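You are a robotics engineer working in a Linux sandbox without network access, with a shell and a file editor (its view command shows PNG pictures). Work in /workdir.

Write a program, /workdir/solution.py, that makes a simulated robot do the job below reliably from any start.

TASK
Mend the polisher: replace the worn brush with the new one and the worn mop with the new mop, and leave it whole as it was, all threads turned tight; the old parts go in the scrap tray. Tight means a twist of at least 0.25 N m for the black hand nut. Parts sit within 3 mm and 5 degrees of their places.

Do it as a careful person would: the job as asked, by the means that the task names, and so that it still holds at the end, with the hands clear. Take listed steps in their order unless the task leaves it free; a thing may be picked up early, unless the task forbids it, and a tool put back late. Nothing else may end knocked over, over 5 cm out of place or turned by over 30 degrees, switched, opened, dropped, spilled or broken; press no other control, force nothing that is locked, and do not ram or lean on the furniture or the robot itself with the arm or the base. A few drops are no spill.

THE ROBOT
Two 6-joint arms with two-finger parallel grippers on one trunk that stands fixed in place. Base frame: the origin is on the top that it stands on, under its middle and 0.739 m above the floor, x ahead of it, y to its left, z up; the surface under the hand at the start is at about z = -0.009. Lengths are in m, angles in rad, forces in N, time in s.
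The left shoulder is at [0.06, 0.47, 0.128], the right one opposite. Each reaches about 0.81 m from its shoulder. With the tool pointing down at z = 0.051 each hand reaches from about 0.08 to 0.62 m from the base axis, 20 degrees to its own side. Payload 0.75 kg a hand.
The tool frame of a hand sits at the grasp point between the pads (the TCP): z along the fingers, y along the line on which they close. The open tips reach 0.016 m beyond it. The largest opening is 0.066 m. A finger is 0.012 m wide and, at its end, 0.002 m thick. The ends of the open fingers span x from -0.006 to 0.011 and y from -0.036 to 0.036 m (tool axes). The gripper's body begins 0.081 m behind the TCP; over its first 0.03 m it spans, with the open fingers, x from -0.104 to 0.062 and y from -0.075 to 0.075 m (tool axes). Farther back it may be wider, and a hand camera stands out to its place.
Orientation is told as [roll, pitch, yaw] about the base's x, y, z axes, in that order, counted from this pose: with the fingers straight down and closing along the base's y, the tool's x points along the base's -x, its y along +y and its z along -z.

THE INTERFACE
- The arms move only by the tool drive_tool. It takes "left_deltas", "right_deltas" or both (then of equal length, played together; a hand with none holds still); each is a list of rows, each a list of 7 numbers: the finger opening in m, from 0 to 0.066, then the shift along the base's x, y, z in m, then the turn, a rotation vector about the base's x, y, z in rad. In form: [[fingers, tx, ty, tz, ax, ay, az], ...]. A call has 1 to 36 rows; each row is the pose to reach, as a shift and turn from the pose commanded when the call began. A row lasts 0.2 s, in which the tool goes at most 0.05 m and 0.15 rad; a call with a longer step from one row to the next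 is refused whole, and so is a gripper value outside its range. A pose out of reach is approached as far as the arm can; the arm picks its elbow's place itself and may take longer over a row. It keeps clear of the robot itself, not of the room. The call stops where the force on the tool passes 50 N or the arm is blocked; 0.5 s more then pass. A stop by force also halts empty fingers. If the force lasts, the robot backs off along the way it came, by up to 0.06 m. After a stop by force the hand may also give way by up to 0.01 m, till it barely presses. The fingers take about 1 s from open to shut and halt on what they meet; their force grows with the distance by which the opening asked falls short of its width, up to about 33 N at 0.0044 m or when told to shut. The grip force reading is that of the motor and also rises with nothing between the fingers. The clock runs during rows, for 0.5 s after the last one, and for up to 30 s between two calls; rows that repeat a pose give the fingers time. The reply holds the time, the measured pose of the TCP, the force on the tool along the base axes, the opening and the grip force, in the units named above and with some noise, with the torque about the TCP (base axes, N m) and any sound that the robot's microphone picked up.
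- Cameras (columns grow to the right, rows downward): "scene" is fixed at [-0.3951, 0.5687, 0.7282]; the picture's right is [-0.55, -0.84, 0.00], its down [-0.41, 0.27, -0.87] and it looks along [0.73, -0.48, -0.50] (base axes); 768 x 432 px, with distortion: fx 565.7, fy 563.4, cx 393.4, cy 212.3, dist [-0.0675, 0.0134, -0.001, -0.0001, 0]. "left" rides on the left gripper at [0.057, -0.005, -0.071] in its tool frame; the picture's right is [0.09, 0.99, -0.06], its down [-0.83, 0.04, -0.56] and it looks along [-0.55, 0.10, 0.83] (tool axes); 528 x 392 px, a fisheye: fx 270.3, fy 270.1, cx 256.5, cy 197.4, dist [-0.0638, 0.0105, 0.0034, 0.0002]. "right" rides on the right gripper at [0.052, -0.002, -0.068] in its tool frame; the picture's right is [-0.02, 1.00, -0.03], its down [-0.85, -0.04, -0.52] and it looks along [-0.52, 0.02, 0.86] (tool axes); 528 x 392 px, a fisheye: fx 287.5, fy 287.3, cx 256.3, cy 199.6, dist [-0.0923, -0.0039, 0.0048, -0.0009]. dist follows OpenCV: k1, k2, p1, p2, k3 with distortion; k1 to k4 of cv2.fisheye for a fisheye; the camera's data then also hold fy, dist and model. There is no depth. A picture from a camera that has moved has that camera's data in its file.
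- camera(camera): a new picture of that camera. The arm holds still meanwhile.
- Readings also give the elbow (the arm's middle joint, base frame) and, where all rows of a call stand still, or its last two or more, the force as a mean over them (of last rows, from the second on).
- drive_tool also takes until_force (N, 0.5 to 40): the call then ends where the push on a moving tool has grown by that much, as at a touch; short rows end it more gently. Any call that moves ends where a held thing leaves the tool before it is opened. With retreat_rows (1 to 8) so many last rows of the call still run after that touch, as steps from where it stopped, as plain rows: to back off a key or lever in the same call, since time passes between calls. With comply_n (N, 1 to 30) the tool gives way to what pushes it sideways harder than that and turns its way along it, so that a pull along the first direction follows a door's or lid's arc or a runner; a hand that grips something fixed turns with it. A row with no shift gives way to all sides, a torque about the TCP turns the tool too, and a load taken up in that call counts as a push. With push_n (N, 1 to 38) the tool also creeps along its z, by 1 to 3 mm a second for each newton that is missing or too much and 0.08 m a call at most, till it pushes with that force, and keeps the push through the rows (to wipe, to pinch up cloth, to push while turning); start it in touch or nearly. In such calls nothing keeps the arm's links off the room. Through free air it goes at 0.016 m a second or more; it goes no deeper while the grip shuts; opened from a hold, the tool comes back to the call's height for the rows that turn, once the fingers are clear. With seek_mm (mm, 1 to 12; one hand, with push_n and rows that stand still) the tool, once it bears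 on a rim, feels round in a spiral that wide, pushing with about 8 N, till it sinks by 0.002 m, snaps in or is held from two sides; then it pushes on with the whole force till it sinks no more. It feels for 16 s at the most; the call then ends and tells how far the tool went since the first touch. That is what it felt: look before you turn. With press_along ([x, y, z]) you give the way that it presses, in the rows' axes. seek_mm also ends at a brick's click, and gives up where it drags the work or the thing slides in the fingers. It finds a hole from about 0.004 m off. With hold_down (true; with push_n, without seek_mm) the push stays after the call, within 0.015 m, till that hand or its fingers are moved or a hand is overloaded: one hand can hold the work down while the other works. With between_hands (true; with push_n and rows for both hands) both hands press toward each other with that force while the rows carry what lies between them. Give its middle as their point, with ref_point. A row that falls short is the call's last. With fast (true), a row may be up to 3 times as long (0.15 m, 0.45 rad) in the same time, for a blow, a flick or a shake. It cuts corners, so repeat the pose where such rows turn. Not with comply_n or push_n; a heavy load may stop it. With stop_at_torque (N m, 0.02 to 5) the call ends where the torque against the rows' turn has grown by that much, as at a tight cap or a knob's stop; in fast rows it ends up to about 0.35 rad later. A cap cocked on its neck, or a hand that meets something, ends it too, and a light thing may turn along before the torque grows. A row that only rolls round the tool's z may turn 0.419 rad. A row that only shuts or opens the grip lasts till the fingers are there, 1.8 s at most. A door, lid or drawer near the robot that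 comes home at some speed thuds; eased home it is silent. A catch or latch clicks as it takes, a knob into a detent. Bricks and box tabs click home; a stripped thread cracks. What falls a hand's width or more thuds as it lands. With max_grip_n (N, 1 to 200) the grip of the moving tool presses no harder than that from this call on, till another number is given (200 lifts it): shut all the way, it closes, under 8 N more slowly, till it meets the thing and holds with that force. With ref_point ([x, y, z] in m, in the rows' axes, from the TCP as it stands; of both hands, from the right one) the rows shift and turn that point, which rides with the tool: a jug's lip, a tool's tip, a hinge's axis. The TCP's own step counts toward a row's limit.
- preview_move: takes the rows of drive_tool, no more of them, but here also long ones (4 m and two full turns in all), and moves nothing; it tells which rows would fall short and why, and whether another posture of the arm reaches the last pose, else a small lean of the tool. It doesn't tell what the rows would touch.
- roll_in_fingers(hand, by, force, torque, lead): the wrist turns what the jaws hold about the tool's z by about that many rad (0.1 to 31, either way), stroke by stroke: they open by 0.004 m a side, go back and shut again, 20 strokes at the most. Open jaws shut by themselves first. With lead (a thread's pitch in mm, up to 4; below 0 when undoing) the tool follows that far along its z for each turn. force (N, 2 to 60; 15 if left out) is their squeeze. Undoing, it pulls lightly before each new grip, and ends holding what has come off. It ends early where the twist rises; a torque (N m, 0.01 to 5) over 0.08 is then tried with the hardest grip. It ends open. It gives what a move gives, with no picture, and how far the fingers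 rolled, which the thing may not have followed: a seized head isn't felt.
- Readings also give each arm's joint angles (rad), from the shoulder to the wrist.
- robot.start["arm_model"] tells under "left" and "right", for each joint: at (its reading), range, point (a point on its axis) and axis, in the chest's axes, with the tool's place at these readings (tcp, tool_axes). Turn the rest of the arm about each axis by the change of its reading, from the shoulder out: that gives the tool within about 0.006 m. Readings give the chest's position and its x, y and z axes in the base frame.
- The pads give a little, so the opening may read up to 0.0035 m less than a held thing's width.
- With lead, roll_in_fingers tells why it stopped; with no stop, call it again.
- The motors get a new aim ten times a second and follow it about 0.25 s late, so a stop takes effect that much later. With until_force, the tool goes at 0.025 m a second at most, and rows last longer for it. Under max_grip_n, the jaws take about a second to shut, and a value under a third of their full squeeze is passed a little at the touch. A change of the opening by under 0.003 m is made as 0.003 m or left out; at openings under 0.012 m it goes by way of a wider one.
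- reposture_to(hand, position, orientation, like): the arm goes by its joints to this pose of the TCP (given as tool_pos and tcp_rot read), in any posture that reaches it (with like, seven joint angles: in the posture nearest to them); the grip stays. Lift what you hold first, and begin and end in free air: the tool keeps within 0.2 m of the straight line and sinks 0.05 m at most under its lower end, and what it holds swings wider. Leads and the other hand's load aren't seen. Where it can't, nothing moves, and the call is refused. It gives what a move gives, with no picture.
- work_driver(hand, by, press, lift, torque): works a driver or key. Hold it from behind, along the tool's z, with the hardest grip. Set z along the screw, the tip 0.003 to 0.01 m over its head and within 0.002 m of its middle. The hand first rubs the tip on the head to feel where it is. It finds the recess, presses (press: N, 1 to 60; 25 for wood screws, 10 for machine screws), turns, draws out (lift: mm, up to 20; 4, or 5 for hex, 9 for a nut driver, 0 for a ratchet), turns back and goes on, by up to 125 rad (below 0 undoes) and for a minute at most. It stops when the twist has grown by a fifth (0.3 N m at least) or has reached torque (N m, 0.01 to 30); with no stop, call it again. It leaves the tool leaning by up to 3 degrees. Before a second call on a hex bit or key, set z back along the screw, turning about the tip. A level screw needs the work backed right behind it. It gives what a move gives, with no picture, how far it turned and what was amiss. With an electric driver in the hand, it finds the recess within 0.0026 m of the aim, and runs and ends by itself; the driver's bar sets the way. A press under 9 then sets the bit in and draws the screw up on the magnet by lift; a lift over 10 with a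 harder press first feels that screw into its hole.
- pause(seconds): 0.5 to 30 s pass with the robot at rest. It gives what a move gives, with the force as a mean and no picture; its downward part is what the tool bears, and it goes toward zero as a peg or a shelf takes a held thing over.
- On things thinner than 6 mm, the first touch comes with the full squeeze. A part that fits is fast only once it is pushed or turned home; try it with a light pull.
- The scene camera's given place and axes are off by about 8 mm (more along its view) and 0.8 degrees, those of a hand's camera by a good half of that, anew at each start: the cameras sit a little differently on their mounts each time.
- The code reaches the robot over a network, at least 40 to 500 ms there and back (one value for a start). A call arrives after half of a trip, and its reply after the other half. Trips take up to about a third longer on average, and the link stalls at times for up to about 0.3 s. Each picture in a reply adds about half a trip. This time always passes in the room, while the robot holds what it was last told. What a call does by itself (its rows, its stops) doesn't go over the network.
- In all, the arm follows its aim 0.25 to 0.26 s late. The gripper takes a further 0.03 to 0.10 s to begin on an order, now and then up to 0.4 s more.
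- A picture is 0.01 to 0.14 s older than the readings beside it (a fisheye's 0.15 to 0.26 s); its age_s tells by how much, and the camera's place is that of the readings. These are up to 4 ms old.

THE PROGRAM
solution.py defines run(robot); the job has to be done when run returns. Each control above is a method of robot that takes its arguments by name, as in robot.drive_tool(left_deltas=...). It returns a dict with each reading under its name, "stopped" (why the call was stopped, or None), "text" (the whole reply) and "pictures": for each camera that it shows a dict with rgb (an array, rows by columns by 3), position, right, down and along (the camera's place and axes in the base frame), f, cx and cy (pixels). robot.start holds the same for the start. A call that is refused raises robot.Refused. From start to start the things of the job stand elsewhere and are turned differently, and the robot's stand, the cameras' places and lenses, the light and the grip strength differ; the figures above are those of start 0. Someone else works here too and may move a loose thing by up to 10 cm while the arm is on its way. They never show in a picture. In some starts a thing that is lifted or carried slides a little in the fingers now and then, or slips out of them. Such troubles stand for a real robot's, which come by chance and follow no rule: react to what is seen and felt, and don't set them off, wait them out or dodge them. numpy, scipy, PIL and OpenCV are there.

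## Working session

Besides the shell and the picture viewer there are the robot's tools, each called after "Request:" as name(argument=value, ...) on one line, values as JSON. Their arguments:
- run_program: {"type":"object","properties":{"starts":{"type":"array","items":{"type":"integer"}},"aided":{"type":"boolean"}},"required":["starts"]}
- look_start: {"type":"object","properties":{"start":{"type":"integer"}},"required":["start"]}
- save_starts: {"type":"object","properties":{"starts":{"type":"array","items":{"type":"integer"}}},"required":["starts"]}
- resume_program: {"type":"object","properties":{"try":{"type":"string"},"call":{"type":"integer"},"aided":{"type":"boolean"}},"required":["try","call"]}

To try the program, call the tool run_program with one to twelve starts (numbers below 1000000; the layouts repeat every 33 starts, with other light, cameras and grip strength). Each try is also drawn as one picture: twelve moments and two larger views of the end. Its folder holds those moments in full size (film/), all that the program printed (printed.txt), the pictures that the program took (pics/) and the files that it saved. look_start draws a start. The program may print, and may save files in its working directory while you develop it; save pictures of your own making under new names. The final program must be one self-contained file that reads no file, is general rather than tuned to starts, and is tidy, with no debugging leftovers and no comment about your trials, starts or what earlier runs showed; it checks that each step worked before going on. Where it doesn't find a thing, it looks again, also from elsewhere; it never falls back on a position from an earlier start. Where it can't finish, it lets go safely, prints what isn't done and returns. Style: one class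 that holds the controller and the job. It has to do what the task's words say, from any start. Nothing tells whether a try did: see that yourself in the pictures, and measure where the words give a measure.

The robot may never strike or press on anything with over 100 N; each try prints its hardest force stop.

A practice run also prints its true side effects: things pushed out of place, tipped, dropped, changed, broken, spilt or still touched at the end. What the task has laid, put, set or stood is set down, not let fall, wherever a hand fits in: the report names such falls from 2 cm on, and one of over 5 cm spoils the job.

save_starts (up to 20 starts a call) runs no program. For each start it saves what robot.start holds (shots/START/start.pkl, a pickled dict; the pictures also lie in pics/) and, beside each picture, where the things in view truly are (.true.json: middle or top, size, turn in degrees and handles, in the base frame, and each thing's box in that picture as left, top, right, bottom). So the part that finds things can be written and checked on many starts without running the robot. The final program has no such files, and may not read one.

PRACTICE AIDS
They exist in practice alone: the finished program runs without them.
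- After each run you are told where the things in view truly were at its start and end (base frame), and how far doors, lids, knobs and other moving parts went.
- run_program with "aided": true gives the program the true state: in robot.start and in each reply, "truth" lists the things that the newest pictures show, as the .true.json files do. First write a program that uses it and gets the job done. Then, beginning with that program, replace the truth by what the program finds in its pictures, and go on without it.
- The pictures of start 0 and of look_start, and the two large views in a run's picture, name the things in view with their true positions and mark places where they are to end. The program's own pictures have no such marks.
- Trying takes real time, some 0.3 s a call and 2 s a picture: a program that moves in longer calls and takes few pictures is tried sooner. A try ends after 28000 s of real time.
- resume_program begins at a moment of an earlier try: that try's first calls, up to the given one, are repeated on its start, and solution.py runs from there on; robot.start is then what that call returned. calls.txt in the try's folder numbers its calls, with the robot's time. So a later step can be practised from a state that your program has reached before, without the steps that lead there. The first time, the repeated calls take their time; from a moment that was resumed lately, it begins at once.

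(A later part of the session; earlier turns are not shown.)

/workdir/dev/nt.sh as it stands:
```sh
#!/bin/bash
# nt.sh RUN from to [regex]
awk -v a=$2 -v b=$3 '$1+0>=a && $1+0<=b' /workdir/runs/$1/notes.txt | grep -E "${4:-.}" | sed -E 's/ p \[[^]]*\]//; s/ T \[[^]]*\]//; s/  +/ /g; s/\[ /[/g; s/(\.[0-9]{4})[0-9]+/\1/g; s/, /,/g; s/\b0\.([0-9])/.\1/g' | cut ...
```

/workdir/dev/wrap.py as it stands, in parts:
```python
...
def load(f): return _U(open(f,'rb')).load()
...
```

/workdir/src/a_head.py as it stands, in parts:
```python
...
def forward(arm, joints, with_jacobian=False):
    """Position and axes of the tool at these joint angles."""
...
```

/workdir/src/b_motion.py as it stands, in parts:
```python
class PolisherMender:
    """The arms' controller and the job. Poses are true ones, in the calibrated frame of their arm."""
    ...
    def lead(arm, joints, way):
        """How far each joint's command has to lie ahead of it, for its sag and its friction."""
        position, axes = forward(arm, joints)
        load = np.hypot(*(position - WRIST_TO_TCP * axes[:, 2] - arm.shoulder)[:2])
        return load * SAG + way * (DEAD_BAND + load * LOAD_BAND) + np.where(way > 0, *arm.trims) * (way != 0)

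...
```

```bash
cd /workdir && cat dev/ov.py | head -40; grep -E "^(803|823|829|848|854|874|880|892|893|898|935|956) " runs/019_start17/notes.txt | cut -c1-230; grep -m3 "stack" runs/019_start17/notes.txt; for s in 22 0 8; do grep -E "stack" runs/019_start$s/notes.txt | sed -n '2,3p' | cut -c1-150;  grep -E "stack" runs/019_start$s/notes.txt | tail -4 | cut -c1-150; done; python3 dev/ov.py 019_start17 931
```

```text
# overlay: ov.py RUN n1 n2 ... [crop]
import sys; sys.path.insert(0,'/workdir')
from solution import *
def views_of(run):
    L=load(f'/workdir/runs/{run}/log.pkl'); out={}
    for v in L['views']:
        v=SimpleNamespace(**v); v.tone=tone(v.rgb); out[v.n]=PolisherMender.place_view(L['state'][v.side],v)
    return L,out
def draw(v,items,z=2,half=None):
    im=cv2.resize((255*(v.rgb[...,::-1]/255.)**.7).astype(np.uint8),None,fx=z,fy=z,interpolation=cv2.INTER_CUBIC); c=None
    for sh,st in items:
        P=(project(v,on_part(st,outline(sh,st,v)[0]))+.5)*z-.5; c=P.mean(0) if c is None else c
        for p in P: cv2.circle(im,tuple(p.round().astype(int)),1,(0,255,0),-1)
    if half: im=cv2.getRectSubPix(im,(2*half,2*half),tuple(map(float,c)))
    return im
def sheet(ims,cols):
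    ims=ims+[ims[0]*0]*(-len(ims)%cols); cv2.imwrite('/workdir/m1.png',np.vstack([np.hstack(ims[i:i+cols]) for i in range(0,len(ims),cols)]))
if __name__=='__main__':
    L,V=views_of(sys.argv[1]); ims=[]
    if len(sys.argv)==2: print([(n,v.by[-2][:9],len(v.mounted)) for n,v in V.items()]); sys.exit()
    for n in map(int,sys.argv[2:]):
        v=V[n]; ims.append(draw(v,[(stack_of([p for p in v.mounted if p is not NUT]),v.spindle)],3,300))
    sheet(ims,2)
803 1251.2 tighten twist 0.07 q6 -0.278 lag 0.014 pol -66.0 p [0.341  0.0166 0.2211] F [ 9.2 16.7 20. ] T [-0.35 -0.16  0.01] gap 0.0358 [0.339, 0.017, 0.214] [0.204, 0.223] -85.0 0
823 1275.7 tighten twist 0.14 q6 0.312 lag 0.024 pol -66.0 p [0.3413 0.016  0.2192] F [ 3.8  7.7 13.3] T [-0.49 -0.47  0.02] gap 0.0358 [0.339, 0.017, 0.213] [0.204, 0.223] -117.0 0
829 1283.9 tighten twist 0.13 q6 -0.280 lag 0.018 pol -66.0 p [0.3412 0.0168 0.2172] F [-1.5 -0.8  9.4] T [ 0.12 -0.55  0.06] gap 0.0356 [0.339, 0.017, 0.213] [0.204, 0.223] -118.0 0
848 1307.4 tighten twist 0.08 q6 0.294 lag 0.015 pol -66.0 p [0.3411 0.0161 0.2154] F [ 6.9 11.6 19.6] T [-0.51 -0.13  0.02] gap 0.0355 [0.339, 0.017, 0.213] [0.204, 0.223] -150.0 0
854 1316.8 tighten twist 0.10 q6 -0.279 lag 0.015 pol -66.0 p [0.3414 0.0165 0.2127] F [-1.1 -2.5  7.4] T [ 0.3  -0.41  0.07] gap 0.0346 [0.339, 0.017, 0.213] [0.204, 0.223] -151.0 0
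874 1341.5 tighten twist 0.14 q6 0.318 lag 0.019 pol -66.0 p [0.3414 0.0162 0.2111] F [-1.8 -1.8  8.2] T [-0.08 -0.71  0.03] gap 0.0338 [0.339, 0.016, 0.213] [0.203, 0.223] 177.0 0
880 1349.7 tighten twist 0.21 q6 -0.277 lag 0.021 pol -66.0 p [0.3419 0.0175 0.2102] F [-1.2 -2.5  9.6] T [ 0.17 -0.66  0.13] gap 0.0335 [0.339, 0.016, 0.213] [0.203, 0.223] 175.0 0
892 1364.5 tighten twist 0.19 q6 0.080 lag 0.023 pol -66.0 p [0.3419 0.017  0.2092] F [ 7.2 12.1 20. ] T [-0.55 -0.45  0.08] gap 0.0331 [0.339, 0.016, 0.213] [0.203, 0.223] 156.0 0
893 1365.7 tighten twist 0.35 q6 0.099 lag 0.035 pol -66.0 p [0.342  0.0171 0.2091] F [ 8.6 14.8 20.1] T [-0.91 -0.57  0.19] gap 0.0331 [0.339, 0.016, 0.213] [0.203, 0.223] 155.0 0
898 1371.9 tighten twist 0.49 q6 0.185 lag 0.049 pol -66.0 p [0.3421 0.017  0.2092] F [ -6.1 -11.1   5.6] T [-0.57 -1.14  0.29] gap 0.0331 [0.338, 0.016, 0.213] [0.203, 0.223] 150.0 0
935 1425.8 loosen twist -0.08 q6 -0.007 lag -0.014 p [0.3405 0.0145 0.2186] F [ -7.7 -11.4   3.8] T [ 0.44 -0.15 -0.07] gap 0.0356 [0.338, 0.016, 0.213] [0.203, 0.223] 151.0 0
956 1451.8 loosen twist -0.12 q6 -0.422 lag -0.019 p [0.3402 0.0143 0.2175] F [-1.2 -2.9  9.6] T [ 0.13  0.39 -0.04] gap 0.0356 [0.338, 0.016, 0.213] [0.203, 0.223] 174.0 0
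24 34.5 stack [0.3426 0.0176 0.2159 1.0268] [(5, 0.54, 0.68)] rise 9.332833515404278
58 92.1 stack [0.342  0.0178 0.2168 1.0268] [(4, 0.37, 0.0), (5, 0.61, 0.68)] rise 0.5241844114708591
65 100.8 stack [0.3423 0.0179 0.2159 1.0268] [(5, 0.63, 0.61)] rise -0.28975231067326224
58 83.1 stack [ 0.3525 -0.0452  0.2119  1.0077] [(4, 0.49, 0.0), (5, 0.66, 0.7)] rise 0.24586713533556281
65 91.3 stack [ 0.3523 -0.0455  0.2117  1.0077] [(5, 0.71, 0.45)] rise 0.11867727932129046
736 1030.0 stack [ 0.3528 -0.044   0.2117  1.0077] [(5, 0.75, 0.69)] rise -0.34318331929453727
764 1061.6 stack [ 0.3529 -0.0438  0.2108  1.0077] [(4, 0.54, 0.0), (5, 0.84, 0.71)] rise -0.5258720684233431
778 1080.8 stack [ 0.3526 -0.0441  0.2109  1.0077] [(4, 0.54, 0.0), (5, 0.83, 0.72)] rise -0.48051606980066985
785 1088.8 stack [ 0.3529 -0.0438  0.2117  1.0077] [(5, 0.76, 0.54)] rise -0.8163886533402938
58 76.6 stack [0.3385 0.0124 0.21   1.0228] [(4, 0.37, 0.0), (5, 0.56, 0.67)] rise 0.8100518519662465
63 82.0 stack [0.3386 0.0122 0.2087 1.0228] [(5, 0.64, 0.64)] rise -0.20326930963954926
721 942.2 stack [0.339  0.0121 0.2087 1.0228] [(5, 0.62, 0.65)] rise -1.4317721103671874
740 963.5 stack [0.3389 0.013  0.2072 1.0228] [(4, 0.48, 0.0), (5, 0.81, 0.72)] rise -0.9842927113756876
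754 982.1 stack [0.339  0.0131 0.2075 1.0228] [(4, 0.47, 0.0), (5, 0.8, 0.68)] rise -0.8127590183495275
761 989.6 stack [0.3391 0.0132 0.2087 1.0228] [(5, 0.71, 0.65)] rise -1.2861433656314571
58 79.4 stack [ 0.3309 -0.0031  0.1948  0.9467] [(4, 0.44, 0.0), (5, 0.68, 0.68)] rise 0.39810373605123495
65 86.8 stack [ 0.3312 -0.0028  0.1933  0.9467] [(5, 0.64, 0.51)] rise 0.06830241550057892
801 1118.4 stack [ 0.3315 -0.0019  0.1933  0.9467] [(5, 0.73, 0.68)] rise -0.38624554216025686
819 1138.2 stack [ 0.3311 -0.0024  0.1927  0.9467] [(4, 0.52, 0.0), (5, 0.83, 0.75)] rise 0.2528183413304834
833 1157.5 stack [ 0.3311 -0.0024  0.1933  0.9467] [(4, 0.52, 0.0), (5, 0.83, 0.78)] rise 0.6158794566115713
839 1164.6 stack [ 0.3314 -0.0023  0.1933  0.9467] [(5, 0.76, 0.7)] rise -0.3281764756261616
```

View /workdir/runs/019_start17/film.png

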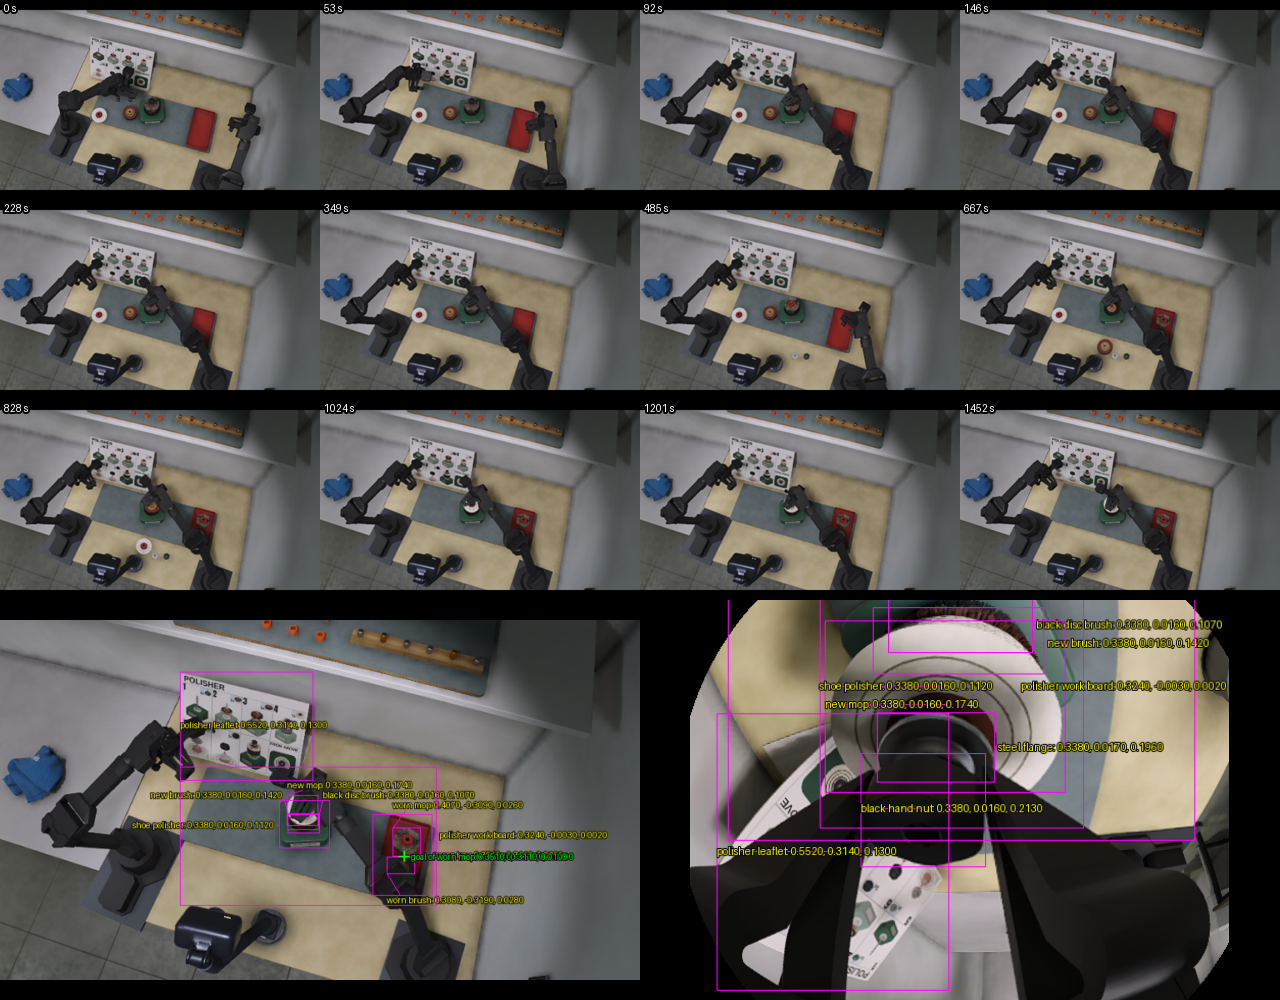

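```bash
cd /workdir && grep -n "TROUBLE\|CHECKPOINT" runs/019_start17/notes.txt | cut -c1-80 | tr '\n' ';'; echo; n=$(grep -m1 TROUBLE runs/019_start17/notes.txt | cut -d' ' -f1); dev/nt.sh 019_start17 $((n-12)) $((n+40)); echo; for n in $(grep TROUBLE runs/019_start8/notes.txt | cut -d' ' -f1); do dev/nt.sh 019_start8 $((n-12)) $((n+26)); echo; done
```

```text
2:46 74.2 CHECKPOINT survey [] 23:54:31;49:274 423.7 CHECKPOINT remove ['hand nut'] 00:04:12;59:310 477.0 CHECKPOINT remove ['flange'] 00:05:04;73:350 538.1 CHECKPOINT remove ['worn mop'] 00:06:08;88:390 599.7 CHECKPOINT remove ['worn brush'] 00:07:16;97:425 663.1 CHECKPOINT handed 00:08:09;102:448 701.0 CHECKPOINT over spindle 00:08:38;131:489 755.0 CHECKPOINT mount ['new brush'] 00:10:17;139:523 818.8 CHECKPOINT handed 00:11:16;144:545 855.0 CHECKPOINT over spindle 00:11:48;158:571 890.4 CHECKPOINT mount ['new mop'] 00:12:37;161:584 911.1 TROUBLE the fingers didn't get the flange;178:584 911.1 CHECKPOINT trouble 00:12:50;185:620 970.3 CHECKPOINT over spindle 00:13:34;196:641 997.9 CHECKPOINT mount ['flange'] 00:14:07;200:656 1024.1 CHECKPOINT over spindle 00:14:25;208:683 1058.1 CHECKPOINT at nut 00:15:03;232:799 1246.5 CHECKPOINT run down 00:21:07;315:909 1387.6 CHECKPOINT fasten ['hand nut'] 00:28:43;316:917 1400.6 CHECKPOINT free_hands [] 00:28:49;
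577 900.4 lying flange [.0937 -.1005 .0085 0. -0. ] [.605] [-.0477] ([.091,-.099,.004],[-.002,.01],-43.0,0)
583 909.6 grasp e [0. -1.3 -1.2] [1. -0. -.1] F [-.8 .3 2.3] gap .036 [.117,-.056,.004] [-.002,.01] -44.0 0
584 911.1 TROUBLE the fingers didn't get the flange
584 911.1 CHECKPOINT trouble 00:12:50
598 935.3 stack [.3417 .0175 .2162 1.0268] [(3,.68,.0),(4,.48,.0)] rise nan
604 945.4 lying flange [.083 -.0773 .0031 .1846 -.0428] [.1695] [-.1035] ([.117,-.056,.004],[-.002,.01],-44.0,0)
604 945.4 lying flange [.121 -.0572 .0075 0. -0. ] [.6928] [-.0484] ([.117,-.056,.004],[-.002,.01],-44.0,0)
610 954.0 lying flange [.1209 -.0572 .0086 0. 0. ] [.6564] [-.0491] ([.117,-.056,.004],[-.002,.01],-44.0,0)
616 962.8 grasp e [.3 2.9 1. ] [.4 -.1 -.1] F [-.5 -.3 10.4] gap .036 [.118,-.054,.004] [-.002,.01] -43.0 0
619 965.5 inhand flange [2.2 -0. -.1 0. 0. 167.5] [.7383] ([.118,-.058,.011],[.004,.018],-43.0,1)
620 970.3 CHECKPOINT over spindle 00:13:34
621 970.3 inhand flange [1. -.1 -.7 -0. -0. 223.8] [.6443] ([.34,.018,.246],[.239,.252],-65.0,0)

375 507.1 grasp e [.6 -.8 1. ] [-.2 -.4 -.1] F [-.7 1.4 14.9] gap .043 [.298,.194,.018] [.002,.034] -83.0 0
378 509.7 inhand new brush [.5 .2 .1 0. -0. -.3] [.6126] ([.296,.196,.023],[.006,.039],-83.0,1)
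379 512.7 STOP stopped in row 8 (left hand): the held thing left the tool; the commanded pose is now the measured one ['drive','follow','follow','route','travel','set_down']
379 512.7 TROUBLE the new brush slipped out of the fingers
379 512.7 CHECKPOINT trouble 00:04:42
394 532.2 stack [.3315 -.002 .1943 .9467] [(1,.53,.0),(2,.31,.0)] rise nan
400 540.7 lying new brush [.2139 .1219 .0313 -.0575 -.1737] [.1596] [-.0478] ([.231,.16,.018],[.002,.034],-89.0,0)
400 540.7 lying new brush [.2252 .1592 .0323 -0. 0. ] [.7137] [.4465] ([.231,.16,.018],[.002,.034],-89.0,0)

481 676.0 lying new brush [.1167 .0187 .0234 -0. -0. ] [.7222] [.3147] ([.122,.02,.009],[-.007,.025],-119.0,0)
488 684.6 grasp e [-.7 1.3 .8] [-.5 -0. -.1] F [-.5 2. 8.7] gap .0434 [.122,.021,.009] [-.007,.025] -119.0 0
491 687.5 inhand new brush [2.1 -.2 -.9 -0. -0. -3.4] [.6133] ([.121,.021,.014],[-.003,.031],-119.0,1)
492 690.1 STOP stopped in row 6 (right hand): the held thing left the tool; the commanded pose is now the measured one ['drive','follow','follow','route','travel','slide_on']
492 690.1 TROUBLE the new brush slipped out of the fingers
492 690.1 CHECKPOINT trouble 00:07:18
507 711.7 stack [.3317 -.0023 .1946 .9467] [(1,.54,.0),(2,.29,.0)] rise nan
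513 720.2 lying new brush [.1134 .0172 .0233 -0. -0. ] [.6899] [.3188] ([.119,.018,.009],[-.007,.025],-121.0,0)
```

```bash
cd /workdir && dev/nt.sh 019_start17 448 489 | cut -c1-130; echo; dev/nt.sh 019_start17 60 274 'stroke|up|lower|lying' | cut -c1-130
```

```text
448 701.0 CHECKPOINT over spindle 00:08:38
449 701.0 inhand new brush [-.2 0. .3 0. 0. -38.2] [.5322] ([.339,.017,.257],[.239,.275],27.0,1)
453 706.9 lower 86.5 [.7 .8] F [11.6 20.9 8.2] gap .0311 [.34,.019,.228] [.21,.246] 27.0 0
454 708.1 lower 83.6 [.8 1. ] F [12.5 20.3 9.1] gap .0311 [.34,.019,.225] [.207,.243] 27.0 0
455 709.4 lower 79.2 [.5 .4] F [11.7 20.8 8.3] gap .0311 [.34,.018,.221] [.203,.239] 27.0 0
456 710.6 lower 74.4 [.7 .4] F [12.2 21.1 7.8] gap .0311 [.34,.019,.216] [.198,.234] 27.0 0
457 711.8 lower 73.5 [.8 .6] F [11. 19.4 9.4] gap .0311 [.34,.019,.215] [.198,.233] 27.0 0
458 713.0 lower 73.7 [.8 .6] F [9.7 17.6 9.3] gap .0311 [.34,.019,.215] [.198,.233] 27.0 0
459 714.3 up e [.4 .1 -2.1] [-.4 .1 -0. ] F [-10.1 -18.3 -9.8] gap .0311 [.341,.018,.221] [.203,.239] 27.0 0
460 715.7 up e [0. -.6 -1.9] [-.3 -0. 0. ] F [-9.9 -17.7 -11.2] gap .0311 [.34,.018,.237] [.219,.255] 27.0 0
461 717.1 up e [.3 0. -2.8] [-.2 -.1 -0. ] F [-10.1 -18.2 -12.4] gap .0311 [.341,.018,.252] [.234,.269] 27.0 0
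462 717.1 inhand new brush [-.2 .1 .2 0. -0. 170.1] [.5838] ([.341,.018,.252],[.234,.269],27.0,0)
465 721.8 lower 88.6 [.1 .5] F [13.5 21.2 9.8] gap .0311 [.34,.019,.23] [.213,.248] 27.0 0
466 723.0 lower 84.0 [.1 .8] F [13.3 21.3 8.4] gap .0311 [.34,.019,.225] [.208,.243] 27.0 0
467 724.2 lower 80.0 [.2 .6] F [11.6 21.6 8.5] gap .0311 [.34,.019,.222] [.204,.239] 27.0 0
468 725.5 lower 76.9 [.6 .9] F [12.5 20.7 8.5] gap .0311 [.34,.019,.219] [.201,.236] 27.0 0
469 726.7 lower 73.7 [.3 .3] F [11.4 19.8 7.1] gap .0311 [.34,.019,.215] [.198,.233] 27.0 0
470 727.9 lower 73.4 [.1 .4] F [9.9 16.4 9.3] gap .0311 [.34,.018,.215] [.197,.233] 27.0 0
471 729.1 lower 69.0 [-.2 -.2] F [5.2 9.4 3.1] gap .0311 [.339,.018,.21] [.193,.228] 27.0 0
472 730.7 lower 55.8 [-.1 -.5] F [10.1 17.1 6.8] gap .0311 [.339,.018,.198] [.18,.215] 27.0 0
473 732.4 lower 45.4 [-.3 -.6] F [10.5 17.8 6.4] gap .0311 [.339,.018,.187] [.169,.205] 27.0 0
474 734.0 lower 36.2 [-.4 -.7] F [7.3 13.8 6.6] gap .0311 [.339,.018,.178] [.16,.196] 27.0 0
475 735.6 lower 25.6 [-.2 -.7] F [9.3 14.2 4.9] gap .0311 [.339,.018,.167] [.149,.185] 27.0 0
476 737.3 lower 16.5 [-.3 -.6] F [7.5 13.8 4.9] gap .0311 [.339,.018,.158] [.14,.176] 27.0 0
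477 738.9 lower 5.1 [-.2 -.7] F [8.7 16.6 3.9] gap .0311 [.339,.018,.147] [.129,.164] 27.0 0
478 740.3 lower 2.0 [-.2 -.6] F [8.6 13.7 4.5] gap .0311 [.339,.018,.143] [.126,.161] 27.0 0
479 741.6 lower .6 [-.1 -.6] F [5.6 11.3 6.4] gap .0311 [.339,.018,.142] [.125,.16] 27.0 0
480 742.8 lower .5 [-0. -.5] F [4.4 7.6 8.4] gap .031 [.339,.018,.142] [.125,.16] 27.0 0
489 755.0 stack [.3419 .0178 .2172 1.0268] [(1,.32,.0),(2,.6,.0)] rise nan
489 755.0 CHECKPOINT mount ['new brush'] 00:10:17

70 108.2 stroke -.45 twist -.15 q6 -.21 rise -.3 pol -66.0 F [6.9 11.5 20.5] gap .0347 [.339,.018,.212] [.203,.222] -40.0 0
75 120.3 stroke -5.80 twist -.05 q6 -2.90 rise -.3 pol -66.0 F [9.6 16.8 11.5] gap .0346 [.339,.018,.214] [.204,.223] -61.0 0
82 135.9 stroke -5.80 twist -.06 q6 -2.90 rise 1.4 pol -66.0 F [-6.6 -11.4 -8.7] gap .0346 [.339,.018,.215] [.205,.225] -98.0 0
99 163.6 stroke -5.80 twist -.06 q6 -2.90 rise 2.5 pol -66.0 F [-1.7 -3.3 .5] gap .0347 [.339,.018,.217] [.207,.226] -133.0 0
106 176.7 stroke -4.36 twist -.03 q6 -2.17 rise 4.0 pol -66.0 F [-6.4 -11.2 .1] gap .0355 [.339,.018,.218] [.208,.227] 114.0 0
112 186.6 stroke -.96 twist -.06 q6 -.47 rise 5.0 pol -66.0 F [-6.9 -11.4 -6.5] gap .0338 [.339,.018,.218] [.208,.228] 166.0 0
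120 197.6 stroke -.96 twist -.02 q6 -.47 rise 5.1 pol -66.0 F [5.5 9. 11.5] gap .0358 [.339,.018,.218] [.208,.228] -138.0 0
129 210.2 stroke -.96 twist .01 q6 -.48 rise 5.4 pol -66.0 F [-10.4 -19.8 -8.9] gap .0349 [.339,.018,.218] [.209,.228] -88.0 0
136 220.0 stroke -.96 twist -.03 q6 -.47 rise 5.5 pol -66.0 F [1.5 2.2 .2] gap .036 [.339,.018,.219] [.209,.228] -30.0 0
146 234.0 stroke -.96 twist -.08 q6 -.47 rise 6.3 pol -66.0 F [-3.6 -7.6 .5] gap .0356 [.339,.018,.219] [.209,.228] 19.0 0
158 250.9 stroke -.96 twist -.09 q6 -.47 rise 6.1 pol -66.0 F [1.5 1.9 -1.1] gap .0362 [.339,.018,.219] [.209,.229] 77.0 0
170 267.7 stroke -.96 twist -.07 q6 -.47 rise 6.3 pol -66.0 F [7.1 12.4 1.7] gap .0338 [.339,.018,.219] [.209,.229] 127.0 0
181 284.9 stroke -.96 twist -.05 q6 -.48 rise 6.4 pol -66.0 F [-10.2 -17.7 -7.2] gap .0356 [.339,.018,.219] [.21,.229] -176.0 0
193 302.4 stroke -.96 twist -.02 q6 -.48 rise 7.2 pol -66.0 F [-10.6 -17.4 -4.7] gap .0346 [.339,.018,.22] [.21,.229] -126.0 0
204 318.5 stroke -.96 twist -.01 q6 -.48 rise 6.9 pol -66.0 F [-7.8 -13.8 -7.5] gap .0344 [.339,.018,.22] [.21,.23] -72.0 0
215 335.2 stroke -.96 twist -.05 q6 -.48 rise 7.2 pol -66.0 F [1.5 .6 -.3] gap .0319 [.339,.018,.22] [.21,.23] -21.0 0
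229 354.9 stroke -.96 twist -.12 q6 -.48 rise 7.3 pol -66.0 F [9.6 16. 13.6] gap .0365 [.339,.018,.22] [.211,.23] 32.0 0
239 371.1 stroke -.96 twist -.13 q6 -.47 rise 7.7 pol -66.0 F [8.1 12. 1.6] gap .0347 [.339,.018,.221] [.211,.23] 86.0 0
250 388.1 stroke -.96 twist -.04 q6 -.48 rise 7.8 pol -66.0 F [-7.5 -12.5 -9. ] gap .0362 [.338,.018,.226] [.213,.239] 142.0 9
259 399.7 up e [.6 1.1 -1.5] [1.1 -.6 0. ] F [5.5 10.1 .3] gap .0355 [.339,.018,.237] [.226,.247] 144.0 2
260 400.9 up e [1.3 2.1 1. ] [2. -1.2 -0. ] F [13.8 21.2 8.8] gap .0355 [.34,.019,.243] [.232,.254] 144.0 3
263 408.4 lower 4.0 [-227.8 -189.8] F [.1 .6 4. ] gap .0355 [.111,-.17,.011] [.001,.021] 163.0 0
264 409.6 lower .6 [-227.9 -189.9] F [-.1 2.4 6.3] gap .0355 [.111,-.171,.007] [-.002,.017] 163.0 0
265 410.9 lower .5 [-227.2 -186.8] F [-1.5 0. 16.6] gap .0355 [.111,-.168,.007] [-.002,.017] 163.0 0
274 423.7 lying hand nut [.1141 -.1686 .0159 0. -0. ] [.7219] [-.0341] ([.111,-.167,.007],[-.002,.017],163.0,0)
```

```bash
cd /workdir && cat dev/calls.py; python3 dev/calls.py 019_start17 229 259 | cut -c1-200
```

```text
import sys; sys.path.insert(0,'/workdir/dev')
from ov import *
L=load(f'/workdir/runs/{sys.argv[1]}/log.pkl')
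for n,name,kw,r,st in L['log']:
    if int(sys.argv[2])<=n<=int(sys.argv[3]):
        side='left' if 'left_deltas' in kw or kw.get('hand')=='left' else 'right'
        print(n,r.get('t'),name[:5],len(kw.get(side+'_deltas',[])),[b for b in st if b not in('drive','follow','route','line','look')][:2],r.get(side+'_tool_pos',''),r.get(side+'_finger_gap',''),r.get('stopped') or '',[l for l in r['text'].split('\n') if not l.startswith(('left','right','t:','chest'))] if name!='camera' else '')
229 354.9 drive 4 ['roll', 'stroke'] [0.3395, 0.0156, 0.2276] 0.0365  []
230 356.9 drive 1 ['set_fingers', 'stroke'] [0.3395, 0.0156, 0.2276] 0.0475  []
231 358.4 drive 3 ['roll', 'face_nut'] [0.3392, 0.0161, 0.2287] 0.0475  []
232 None camer 0 ['face_nut', 'unscrew_nut']    
233 360.6 drive 1 ['set_fingers', 'lifts_off'] [0.3395, 0.0152, 0.2285] 0.0347  []
234 362.1 drive 3 ['shift', 'lifts_off'] [0.3395, 0.0154, 0.2286] 0.0347  []
235 363.3 drive 2 ['lifts_off', 'unscrew_nut'] [0.3395, 0.0152, 0.2285] 0.0347  []
236 365.3 drive 1 ['set_fingers', 'lifts_off'] [0.3395, 0.0153, 0.2285] 0.0479  []
237 366.8 drive 3 ['roll', 'stroke'] [0.3391, 0.016, 0.2239] 0.0479  []
238 368.9 drive 1 ['set_fingers', 'stroke'] [0.3388, 0.0159, 0.2243] 0.0347  []
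239 371.1 drive 4 ['roll', 'stroke'] [0.3392, 0.0147, 0.225] 0.0347  []
240 372.7 drive 1 ['set_fingers', 'stroke'] [0.3392, 0.0147, 0.225] 0.0477  []
241 374.1 drive 3 ['roll', 'face_nut'] [0.339, 0.0148, 0.2257] 0.0477  []
242 None camer 0 ['face_nut', 'unscrew_nut']    
243 375.9 drive 2 ['centre', 'face_nut'] [0.3393, 0.0167, 0.2303] 0.0477  []
244 377.3 drive 1 ['set_fingers', 'lifts_off'] [0.3406, 0.0179, 0.2302] 0.0353  []
245 378.8 drive 3 ['shift', 'lifts_off'] [0.3407, 0.018, 0.2302] 0.0353  []
246 380.0 drive 2 ['lifts_off', 'unscrew_nut'] [0.3406, 0.0178, 0.2301] 0.0353  []
247 382.5 drive 1 ['set_fingers', 'lifts_off'] [0.3406, 0.0179, 0.2301] 0.0482  []
248 383.9 drive 3 ['roll', 'stroke'] [0.34, 0.0184, 0.226] 0.0482  []
249 385.9 drive 1 ['set_fingers', 'stroke'] [0.3414, 0.0171, 0.2267] 0.0365  []
250 388.1 drive 4 ['roll', 'stroke'] [0.3388, 0.0184, 0.233] 0.0362  []
251 389.8 drive 1 ['set_fingers', 'stroke'] [0.3378, 0.0179, 0.231] 0.0482  []
252 391.2 drive 3 ['roll', 'face_nut'] [0.3386, 0.0184, 0.2287] 0.0482  []
253 None camer 0 ['face_nut', 'unscrew_nut']    
254 393.0 drive 2 ['centre', 'face_nut'] [0.3398, 0.0171, 0.2286] 0.0482  []
255 394.2 drive 2 ['centre', 'face_nut'] [0.34, 0.0143, 0.2303] 0.0482  []
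256 395.4 drive 2 ['centre', 'face_nut'] [0.3401, 0.0168, 0.2298] 0.0482  []
257 397.0 drive 1 ['set_fingers', 'lifts_off'] [0.34, 0.0164, 0.2308] 0.0355  []
258 398.5 drive 3 ['shift', 'lifts_off'] [0.3394, 0.0163, 0.2397] 0.0355  []
259 399.7 drive 2 ['draw_up', 'remove'] [0.34, 0.0174, 0.2462] 0.0355  []
```

```bash
cd /workdir && for r in 019_start22 019_start0 019_start8 018_start6 018_start22; do echo $r; n=$(grep -m1 " up p" runs/$r/notes.txt | cut -d' ' -f1); dev/nt.sh $r $((n-45)) $n 'stroke|up' | cut -c1-140; grep -B1 "CHECKPOINT at nut" runs/$r/notes.txt | grep -o "rise.*"; done
```

```text
019_start22
153 231.8 stroke -2.40 twist -.12 q6 -1.20 rise 7.9 pol -99.0 F [11.1 15.5 11.1] gap .0353 [.337,-.038,.214] [.204,.223] -76.0 0
164 246.9 stroke -2.40 twist -.07 q6 -1.20 rise 8.6 pol -99.0 F [5.9 12.2 3.6] gap .0331 [.337,-.038,.215] [.203,.226] 60.0 4
177 265.0 stroke -2.40 twist -.08 q6 -1.20 rise 9.1 pol -99.0 F [11.5 16.6 12.8] gap .0331 [.337,-.037,.215] [.202,.227] -163.0 7
187 276.7 up e [.5 .3 2.2] [1.1 -.7 -.2] F [-3.4 -6.3 -7. ] gap .0338 [.338,-.036,.227] [.217,.237] -164.0 2
rise 8.39554550388704
019_start0
163 221.0 stroke -1.22 twist -.08 q6 -.61 rise 6.2 pol -84.0 F [.4 -.9 -.1] gap .0328 [.338,.01,.213] [.204,.223] -123.0 0
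184 244.2 stroke -1.22 twist -.06 q6 -.61 rise 6.6 pol -84.0 F [-2.2 -6.7 .3] gap .0347 [.338,.01,.214] [.204,.223] -52.0 0
195 257.6 stroke -1.22 twist -.02 q6 -.61 rise 6.9 pol -84.0 F [4.4 7.9 5. ] gap .0347 [.336,.011,.218] [.205,.231] 21.0 8
202 264.4 up e [.4 .6 -4.7] [.6 -.3 -.1] F [12.3 20. 7.4] gap .0342 [.338,.013,.227] [.216,.237] 27.0 2
rise 6.645297120613307
019_start8
178 247.9 stroke -2.40 twist -.05 q6 -1.20 rise 7.8 pol -88.0 F [-4.2 -5.8 .4] gap .0326 [.336,-.002,.198] [.189,.207] -123.0 0
191 265.0 stroke -2.40 twist -.08 q6 -1.19 rise 8.4 pol -88.0 F [-6.5 -10. 1.6] gap .0325 [.336,-.002,.199] [.19,.208] 20.0 0
203 280.7 stroke -2.40 twist -.04 q6 -1.20 rise 9.2 pol -88.0 F [-3.5 -4.8 0. ] gap .0324 [.336,-.002,.2] [.19,.209] 165.0 2
212 290.3 up e [.5 .6 -2.9] [-.6 .3 -0. ] F [-10.3 -17.6 -9.4] gap .0313 [.337,-.001,.208] [.199,.218] 165.0 1
rise 9.900485928157806
018_start6
136 191.6 stroke -2.40 twist -.05 q6 -1.19 rise 6.1 F [3.1 6.5 .5] gap .0334 [.317,-.058,.203] [.194,.213] -81.0 0
149 207.6 stroke -2.40 twist -.04 q6 -1.20 rise 6.7 F [.3 2.5 -.4] gap .0327 [.317,-.058,.204] [.195,.213] 57.0 0
160 221.5 stroke -2.40 twist -.06 q6 -1.20 rise 7.3 F [3. 4.9 .3] gap .033 [.317,-.058,.205] [.195,.214] -164.0 0
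171 235.6 stroke -2.40 twist -.04 q6 -1.20 rise 7.9 F [2.8 5.8 -.5] gap .0335 [.317,-.058,.205] [.196,.215] -24.0 1
178 242.6 up e [.5 1.1 -0. ] [-0. 0. -0.] F [-9. -14.7 -8.8] gap .0333 [.318,-.054,.22] [.211,.229] -24.0 0
rise 9.32994595219637
018_start22
124 191.7 stroke -2.40 twist -.06 q6 -1.20 rise 5.6 F [3.4 5.7 7.4] gap .0338 [.337,-.038,.212] [.202,.222] -91.0 0
136 208.4 stroke -2.40 twist -.08 q6 -1.20 rise 6.3 F [-12.2 -17.7 -12.4] gap .0342 [.337,-.038,.213] [.203,.222] 48.0 0
146 223.5 stroke -2.40 twist -.01 q6 -1.20 rise 6.8 F [-6.6 -9.8 -6.2] gap .035 [.337,-.038,.213] [.204,.223] -173.0 0
156 237.8 stroke -2.40 twist .03 q6 -1.20 rise 7.8 F [4.2 4.8 .9] gap .0353 [.337,-.038,.217] [.207,.226] -35.0 0
165 248.3 up e [.9 1.8 -.9] [1.1 -.6 .2] F [4.5 7. 5.4] gap .035 [.338,-.035,.227] [.217,.237] -35.0 1
```

```bash
cd /workdir && python3 dev/calls.py 019_start0 163 201 | cut -c1-120 | sed "s/'//g; s/drive //; s/\[\]//"; cat dev/jt.py
```

```text
163 221.0 5 [roll, stroke] [0.3401, 0.0036, 0.2122] 0.0328  
164 222.4 1 [set_fingers, stroke] [0.3395, 0.0036, 0.2121] 0.0476  
165 223.6 3 [roll, face_nut] [0.3396, 0.0031, 0.2158] 0.0476  
166 None camer 0 [face_nut, unscrew_nut]    
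167 224.8 2 [shift, face_nut] [0.3398, 0.0033, 0.2216] 0.0476  
168 225.9 2 [centre, face_nut] [0.3373, 0.0018, 0.226] 0.0476  
169 226.8 2 [centre, face_nut] [0.3369, 0.0016, 0.2249] 0.0476  
170 227.8 2 [centre, face_nut] [0.3369, 0.0016, 0.2249] 0.0476  
171 228.9 2 [centre, face_nut] [0.3369, 0.0016, 0.2249] 0.0476  
172 229.9 2 [centre, face_nut] [0.3369, 0.0016, 0.2249] 0.0476  
173 230.9 2 [centre, face_nut] [0.3369, 0.0016, 0.2249] 0.0476  
174 231.9 2 [centre, face_nut] [0.3369, 0.0016, 0.2249] 0.0476  
175 232.9 2 [centre, face_nut] [0.3369, 0.0016, 0.2249] 0.0476  
176 233.9 2 [centre, face_nut] [0.3369, 0.0016, 0.2249] 0.0476  
177 234.9 2 [centre, face_nut] [0.3369, 0.0016, 0.2249] 0.0476  
178 235.9 1 [set_fingers, lifts_off] [0.3373, 0.0015, 0.225] 0.0339  
179 237.1 3 [shift, lifts_off] [0.3373, 0.0013, 0.2248] 0.0339  
180 238.1 2 [lifts_off, unscrew_nut] [0.3374, 0.0014, 0.225] 0.0339  
181 239.5 1 [set_fingers, lifts_off] [0.3375, 0.0012, 0.224] 0.0479  
182 240.8 3 [roll, stroke] [0.337, 0.0005, 0.2235] 0.0479  
183 242.6 1 [set_fingers, stroke] [0.3343, 0.0023, 0.2232] 0.035  
184 244.2 5 [roll, stroke] [0.3397, -0.0009, 0.2218] 0.0347  
185 245.7 1 [set_fingers, stroke] [0.3395, -0.001, 0.2208] 0.0479  
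186 246.9 3 [roll, face_nut] [0.3363, 0.0007, 0.2207] 0.0479  
187 None camer 0 [face_nut, unscrew_nut]    
188 248.1 2 [centre, face_nut] [0.3386, 0.0047, 0.222] 0.0479  
189 249.1 1 [set_fingers, lifts_off] [0.34, 0.0055, 0.2211] 0.0342  
190 250.3 3 [shift, lifts_off] [0.3401, 0.0056, 0.2213] 0.0342  
191 251.3 2 [lifts_off, unscrew_nut] [0.3401, 0.0055, 0.2212] 0.0342  
192 252.7 1 [set_fingers, lifts_off] [0.34, 0.0053, 0.2203] 0.0482  
193 254.0 3 [roll, stroke] [0.3391, 0.0046, 0.2219] 0.0482  
194 256.0 1 [set_fingers, stroke] [0.3396, 0.0045, 0.2219] 0.035  
195 257.6 5 [roll, stroke] [0.3383, 0.0054, 0.2261] 0.0347  
196 258.6 1 [set_fingers, stroke] [0.3384, 0.0056, 0.2265] 0.0476  
197 259.8 3 [roll, face_nut] [0.3386, 0.0052, 0.2281] 0.0476  
198 None camer 0 [face_nut, unscrew_nut]    
199 261.0 2 [shift, face_nut] [0.3392, 0.0061, 0.2169] 0.0476  
200 262.0 1 [set_fingers, lifts_off] [0.3402, 0.0055, 0.2171] 0.0342  
201 263.4 3 [shift, lifts_off] [0.3401, 0.0073, 0.2267] 0.0342  
import sys; sys.path.insert(0,'/workdir/dev')
from ov import *
L=load(f'/workdir/runs/{sys.argv[1]}/log.pkl'); by={l[0]:l for l in L['log']}
I=lambda x:np.round(x).astype(int)
for n,side,free,known,q0,goal,q,cmd,way,tr in L['moves']:
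    if int(sys.argv[2])<=n<=int(sys.argv[3]):
        a=L['state'][side]; r=by[n][3]; J=forward(a,q,True)[2]; tau=J.T@np.r_[r[side+'_wrist_force'],r[side+'_ft_torque']]
        print(n,[b for b in by[n][4] if b not in('drive','follow','route','line')][0][:6],'dq',I((q-q0)*1e3)[:5],'err',I((goal-q)*1e3)[:5],'cmd-q',I((cmd-q)*1e3)[:5],'tau',tau.round(2)[:5],'trim',I(tr[:,1:3].T*1e3).ravel(),'q3 %.2f'%q[2])
```

```bash
cd /workdir && python3 dev/jt.py 019_start0 163 201 | cut -c1-150 | grep -v "^17[1-6]"
```

```text
163 roll dq [-4  2  2  0  0] err [  2 -12  -7   0  -2] cmd-q [  0 -20  -7  -2   0] tau [-0.52  0.36  0.44 -0.1   0.47] trim [-4 -3  5  1] q3 0.47
165 roll dq [  0   1 -13  -1   9] err [  1 -13   8   1 -13] cmd-q [ -1 -22   8  -1 -11] tau [-0.15 -0.76 -0.19 -0.07  0.35] trim [-4 -3  5  1] q3 0.45
167 shift dq [  0   1 -22  -1   8] err [  0 -12  24   1 -14] cmd-q [ -1 -42  32   0 -19] tau [-0.34 -1.47 -2.79 -0.07 -2.93] trim [-4 -3  5  1] q3 0.4
168 centre dq [  3   3 -22   0  24] err [ -1  -3  22   0 -28] cmd-q [  1 -45  54   0 -33] tau [-0.18  1.7   2.87  0.04  2.95] trim [-4 -3  5  1] q3 0.
169 centre dq [ 0 -2  8  0 -3] err [  0   2  -8   0 -14] cmd-q [  1 -44  46   0 -28] tau [ 0.05 -1.85 -2.31  0.08 -1.95] trim [-4 -3  5  1] q3 0.42
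170 centre dq [0 0 0 0 0] err [  0   0   0   0 -19] cmd-q [  1 -44  46   0 -33] tau [ 0.02 -1.72 -2.22  0.07 -1.93] trim [-4 -3  5  1] q3 0.42
177 centre dq [0 0 0 0 0] err [  0   0   0   0 -19] cmd-q [  1 -44  46   0 -33] tau [-0.19 -1.4  -2.08 -0.   -1.95] trim [-4 -3  5  1] q3 0.42
179 shift dq [ -1 -22  42   2 -28] err [  1 -13   3  -2  -8] cmd-q [  2 -43   4   0 -13] tau [-0.21 -1.58 -3.78 -0.21 -4.1 ] trim [-4 -3  5  1] q3 0.4
180 lifts_ dq [  0   5 -11   0   7] err [  1  -9  18  -2 -12] cmd-q [  2 -18  18   0 -11] tau [-0.06 -1.62  0.88  0.06  2.4 ] trim [-4 -3  5  1] q3 0.
182 roll dq [ 1  0  2 -2  4] err [ 0 -4  2  0 -7] cmd-q [  1 -12   2   2  -6] tau [-0.04 -1.47 -1.11  0.04 -0.43] trim [-4 -3  5  1] q3 0.46
184 roll dq [-11   6  -7  -1   5] err [  6  -9   7   0 -10] cmd-q [  7 -18   7   2  -9] tau [-0.88 -0.35  0.98 -0.05  1.82] trim [-4 -3  5  1] q3 0.46
186 roll dq [ 6  1 -2  1  1] err [ 0 -4 -6 -2 -3] cmd-q [  1 -13  -6   1  -1] tau [ 0.14 -0.54 -0.33  0.13 -0.01] trim [-4 -3  5  1] q3 0.47
188 centre dq [  0   8 -17  -1 -11] err [  0  -8  17   1 -14] cmd-q [  0 -20  10   2 -19] tau [-0.2   2.03  3.53  0.06  3.6 ] trim [-4 -3  5  1] q3 0.
190 shift dq [  0  10 -19   1  12] err [ 0 -7 -6 -1  0] cmd-q [  1 -16 -29   2   2] tau [-0.3   2.37  2.51 -0.42  1.92] trim [-4 -3  5  1] q3 0.46
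191 lifts_ dq [ -1 -17  33   0 -22] err [  1   7 -14  -1  10] cmd-q [  2 -23 -14   2   5] tau [ 0.02  1.68  1.52 -0.2   0.84] trim [-4 -3  5  1] q3 0.
193 roll dq [ 0 -1 -3  2  6] err [  1   8 -13  -3   5] cmd-q [  2 -22 -13   0   0] tau [ 0.59 -1.3  -2.67  0.11 -2.68] trim [-4 -3  5  1] q3 0.49
195 roll dq [  3  -1 -12   1   5] err [-2  9  0 -1  0] cmd-q [ -1 -21   0   2  -5] tau [ 0.09 -1.62 -2.09  0.07 -1.68] trim [-4 -3  5  1] q3 0.48
197 roll dq [-2  0 -7  4  4] err [ 0  7 10 -4 -5] cmd-q [  1 -23  10  -1 -10] tau [ 0.    1.03  2.27 -0.1   2.44] trim [-4 -3  5  1] q3 0.47
199 shift dq [  0 -12  62  -1 -41] err [  0 -11   4   1  -2] cmd-q [  1 -41   4   0  -7] tau [-0.11  0.2  -2.07  0.06 -2.94] trim [-4 -3  5  1] q3 0.5
201 shift dq [  1  27 -83   3  45] err [-1 -6 22 -3 -5] cmd-q [  1 -14  -1   0  -4] tau [ 0.36 -0.18  0.4   0.24  0.73] trim [-4 -3  5  1] q3 0.45
```

```bash
cd /workdir && cat > dev/sm.py <<'E'
import sys; sys.path.insert(0,'/workdir/dev')
from ov import *
rows=[]
for run in sys.argv[1:]:
    L=load(f'/workdir/runs/{run}/log.pkl'); by={l[0]:l for l in L['log']}
    for n,side,free,known,q0,goal,q,cmd,way,tr in L['moves']:
        if side=='right' and known and by[n][3]['right_finger_gap']>.045:
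            a=L['state'][side]; d=cmd-q-PolisherMender.lead(a,q,np.zeros(6))
            rows.append((q[2],*(d*1e3),(q-q0)[2]*1e3))
R=np.array(rows)
for lo,hi in zip([.3,.45,.48,.52,.56,.62,.7,.9,1.2,1.6],[.45,.48,.52,.56,.62,.7,.9,1.2,1.6,3]):
    r=R[(R[:,0]>=lo)&(R[:,0]<hi)]
    if len(r): print(lo,len(r),*[f'j{k}:{np.percentile(r[:,k+1],[5,50,95]).round().astype(int)}' for k in (0,1,2,3,4)])
E
python3 dev/sm.py 019_start0 019_start17 019_start22 019_start8; python3 - <<'E'
import sys; sys.path.insert(0,'/workdir/dev')
from ov import *
L=load('/workdir/runs/019_start0/log.pkl'); a=L['state']['right']; print(a.offsets,a.limits.T)
for q3 in (.1,.15,.2,.25,.3,.4,.45,.5,.55,.6,.7):
    p,R=forward(a,np.array([0,.5,q3,0,2,0])); print(q3,round(np.linalg.norm(p-.2*R[:,2]-a.shoulder),4),end='; ')
E
```

```text
0.3 108 j0:[-3  0  3] j1:[-31 -22   0] j2:[-2 33 68] j3:[-3  0  3] j4:[-34 -13   6]
0.45 84 j0:[-4  0  3] j1:[-28 -10   9] j2:[-10  13  31] j3:[-3  0  2] j4:[-18  -3  11]
0.48 119 j0:[-3  1  3] j1:[-23  -9  11] j2:[-14  11  40] j3:[-2  0  2] j4:[-19  -2  12]
0.52 221 j0:[-3  0  4] j1:[-26  -3  10] j2:[-11   7  25] j3:[-3  0  3] j4:[-13  -2  11]
0.56 102 j0:[-3  0  3] j1:[-27  -9  18] j2:[-25   6  24] j3:[-3  0  3] j4:[-12   2  16]
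0.62 73 j0:[-2  0  4] j1:[-22 -11   5] j2:[-9  3 16] j3:[-2  1  3] j4:[-8  3 11]
0.7 33 j0:[-3  0  2] j1:[-22 -17   7] j2:[-2  9 14] j3:[-3  0  2] j4:[-5  0  8]
0.9 35 j0:[-2  1  4] j1:[-23 -18  15] j2:[-17  12  21] j3:[-6 -1  4] j4:[-12  -6   9]
1.2 56 j0:[-3  0  4] j1:[-17   5  10] j2:[-8 10 17] j3:[-2  0  5] j4:[-8 -1  3]
1.6 250 j0:[-6  1  6] j1:[-10   3  11] j2:[-10   0  12] j3:[-3  0  3] j4:[-8  0  6]
[ 0.     -0.0005  0.0102  0.0249 -0.0341 -0.0063] [[-3.0543 -1.8157  0.0451 -3.0294 -1.8667 -3.0606]
 [ 3.0543  1.2212  3.1169  3.0793  2.1651  3.0481]]
0.1 0.6053; 0.15 0.6058; 0.2 0.606; 0.25 0.6058; 0.3 0.6052; 0.4 0.6028; 0.45 0.6011; 0.5 0.599; 0.55 0.5966; 0.6 0.5937; 0.7 0.5869; 
```

```bash
cd /workdir && cat > dev/cs.py <<'E'
import sys,itertools,collections; sys.path.insert(0,'/workdir/dev')
from ov import *
H=collections.defaultdict(list); D=[]
for run in sys.argv[1:]:
    L=load(f'/workdir/runs/{run}/log.pkl'); M={m[0]:m for m in L['moves']}
    for k,g in itertools.groupby(L['log'],lambda l:'centre' in l[4] and l[4][l[4].index('centre')+1:l[4].index('centre')+3]):
        g=list(g)
        if k: H[tuple(k)].append(len(g))
for k,v in H.items(): print(k,np.bincount(v)[1:])
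E
python3 dev/cs.py 019_start0 019_start17 019_start22 019_start8; python3 dev/jt.py 019_start17 100 260 | grep centre | cut -c1-95 | head -40
```

```text
('face_nut', 'unscrew_nut') [13 11  8  2  3  1  0  0  0  2]
('reach_down', 'grasp') [15  5  1  3]
('reach_down', 'slide_on') [6 5 6 2 0 0 1 0 1 1]
('face_nut', 'run_nut_down') [6 7 8 4 1 1 0 1 0 3]
('reach_down', 'over_nut') [3 4 1 0 1]
103 centre dq [ 0  0 -3  1 -6] err [ 0  0  3 -1 -6] cmd-q [  1 -15  -4   0 -13] tau [ 0.18  2.6
117 centre dq [ 0  2 -7 -4 22] err [ 0 -2  7  4 -9] cmd-q [  0 -14  -2   2  -6] tau [ 0.22  2.9
124 centre dq [ 0 -1  2  0 -1] err [ 0  1 -2  0 -4] cmd-q [  1 -26   9   1 -10] tau [-0.28 -0.9
125 centre dq [ 0  0  0 -2 -6] err [0 0 0 2 0] cmd-q [  1 -26   9   2  -9] tau [-0.39 -1.35 -1.
126 centre dq [ 2  0  4  0 -3] err [ 0  0 -4  0  3] cmd-q [  1 -26   5   2  -6] tau [ 0.04 -1.7
150 centre dq [ 0  0 -3  0 17] err [ 0  0  3  0 -9] cmd-q [  1 -25   5   1  -6] tau [ 0.1   2.0
151 centre dq [  0   2 -11   1   2] err [ 0 -2 11 -1 -9] cmd-q [  1 -27  16   0 -16] tau [-0.05
162 centre dq [ 0  0 -9 -1 -7] err [0 0 9 1 2] cmd-q [  2 -30  -8   0  -5] tau [-0.34 -0.27 -1.
163 centre dq [ 1 -1  9  0  3] err [-1  1 -9  0  3] cmd-q [  1 -29 -16   1   6] tau [ 0.23  1.6
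186 centre dq [  0  15 -25   0   7] err [  0 -15  25   0 -13] cmd-q [  2 -28  19   0 -19] tau [
197 centre dq [  0   1   4  -1 -11] err [ 0 -1 -4  1  2] cmd-q [  3 -17  -2  -1  -5] tau [ 0.17
220 centre dq [ -7  -9  16  -4 -21] err [  5   9 -16   4  12] cmd-q [  2 -28 -18  -1   5] tau [
221 centre dq [ 5 -4  8  0 -5] err [ 2  4 -8  0  5] cmd-q [  3 -25 -26   0  10] tau [-0.44 -2.2
222 centre dq [1 0 0 0 0] err [2 0 0 0 0] cmd-q [  4 -25 -26  -1  10] tau [-0.09 -2.1  -4.59 -0
243 centre dq [  1   1 -16   0  -2] err [-1 -1 16  0 -8] cmd-q [  2 -25  -4  -1 -14] tau [-0.16
254 centre dq [-3  0  0  0  3] err [0 0 0 0 5] cmd-q [ -3 -22 -19   0   8] tau [ 0.19  1.67  0.
255 centre dq [ -3   2 -10   0  17] err [  3  -2  10   0 -12] cmd-q [  0 -23  -9   0  -5] tau [
256 centre dq [  2  -1   5   0 -14] err [ 1  1 -5  0  7] cmd-q [  2 -22 -14   0   1] tau [-0.72
```

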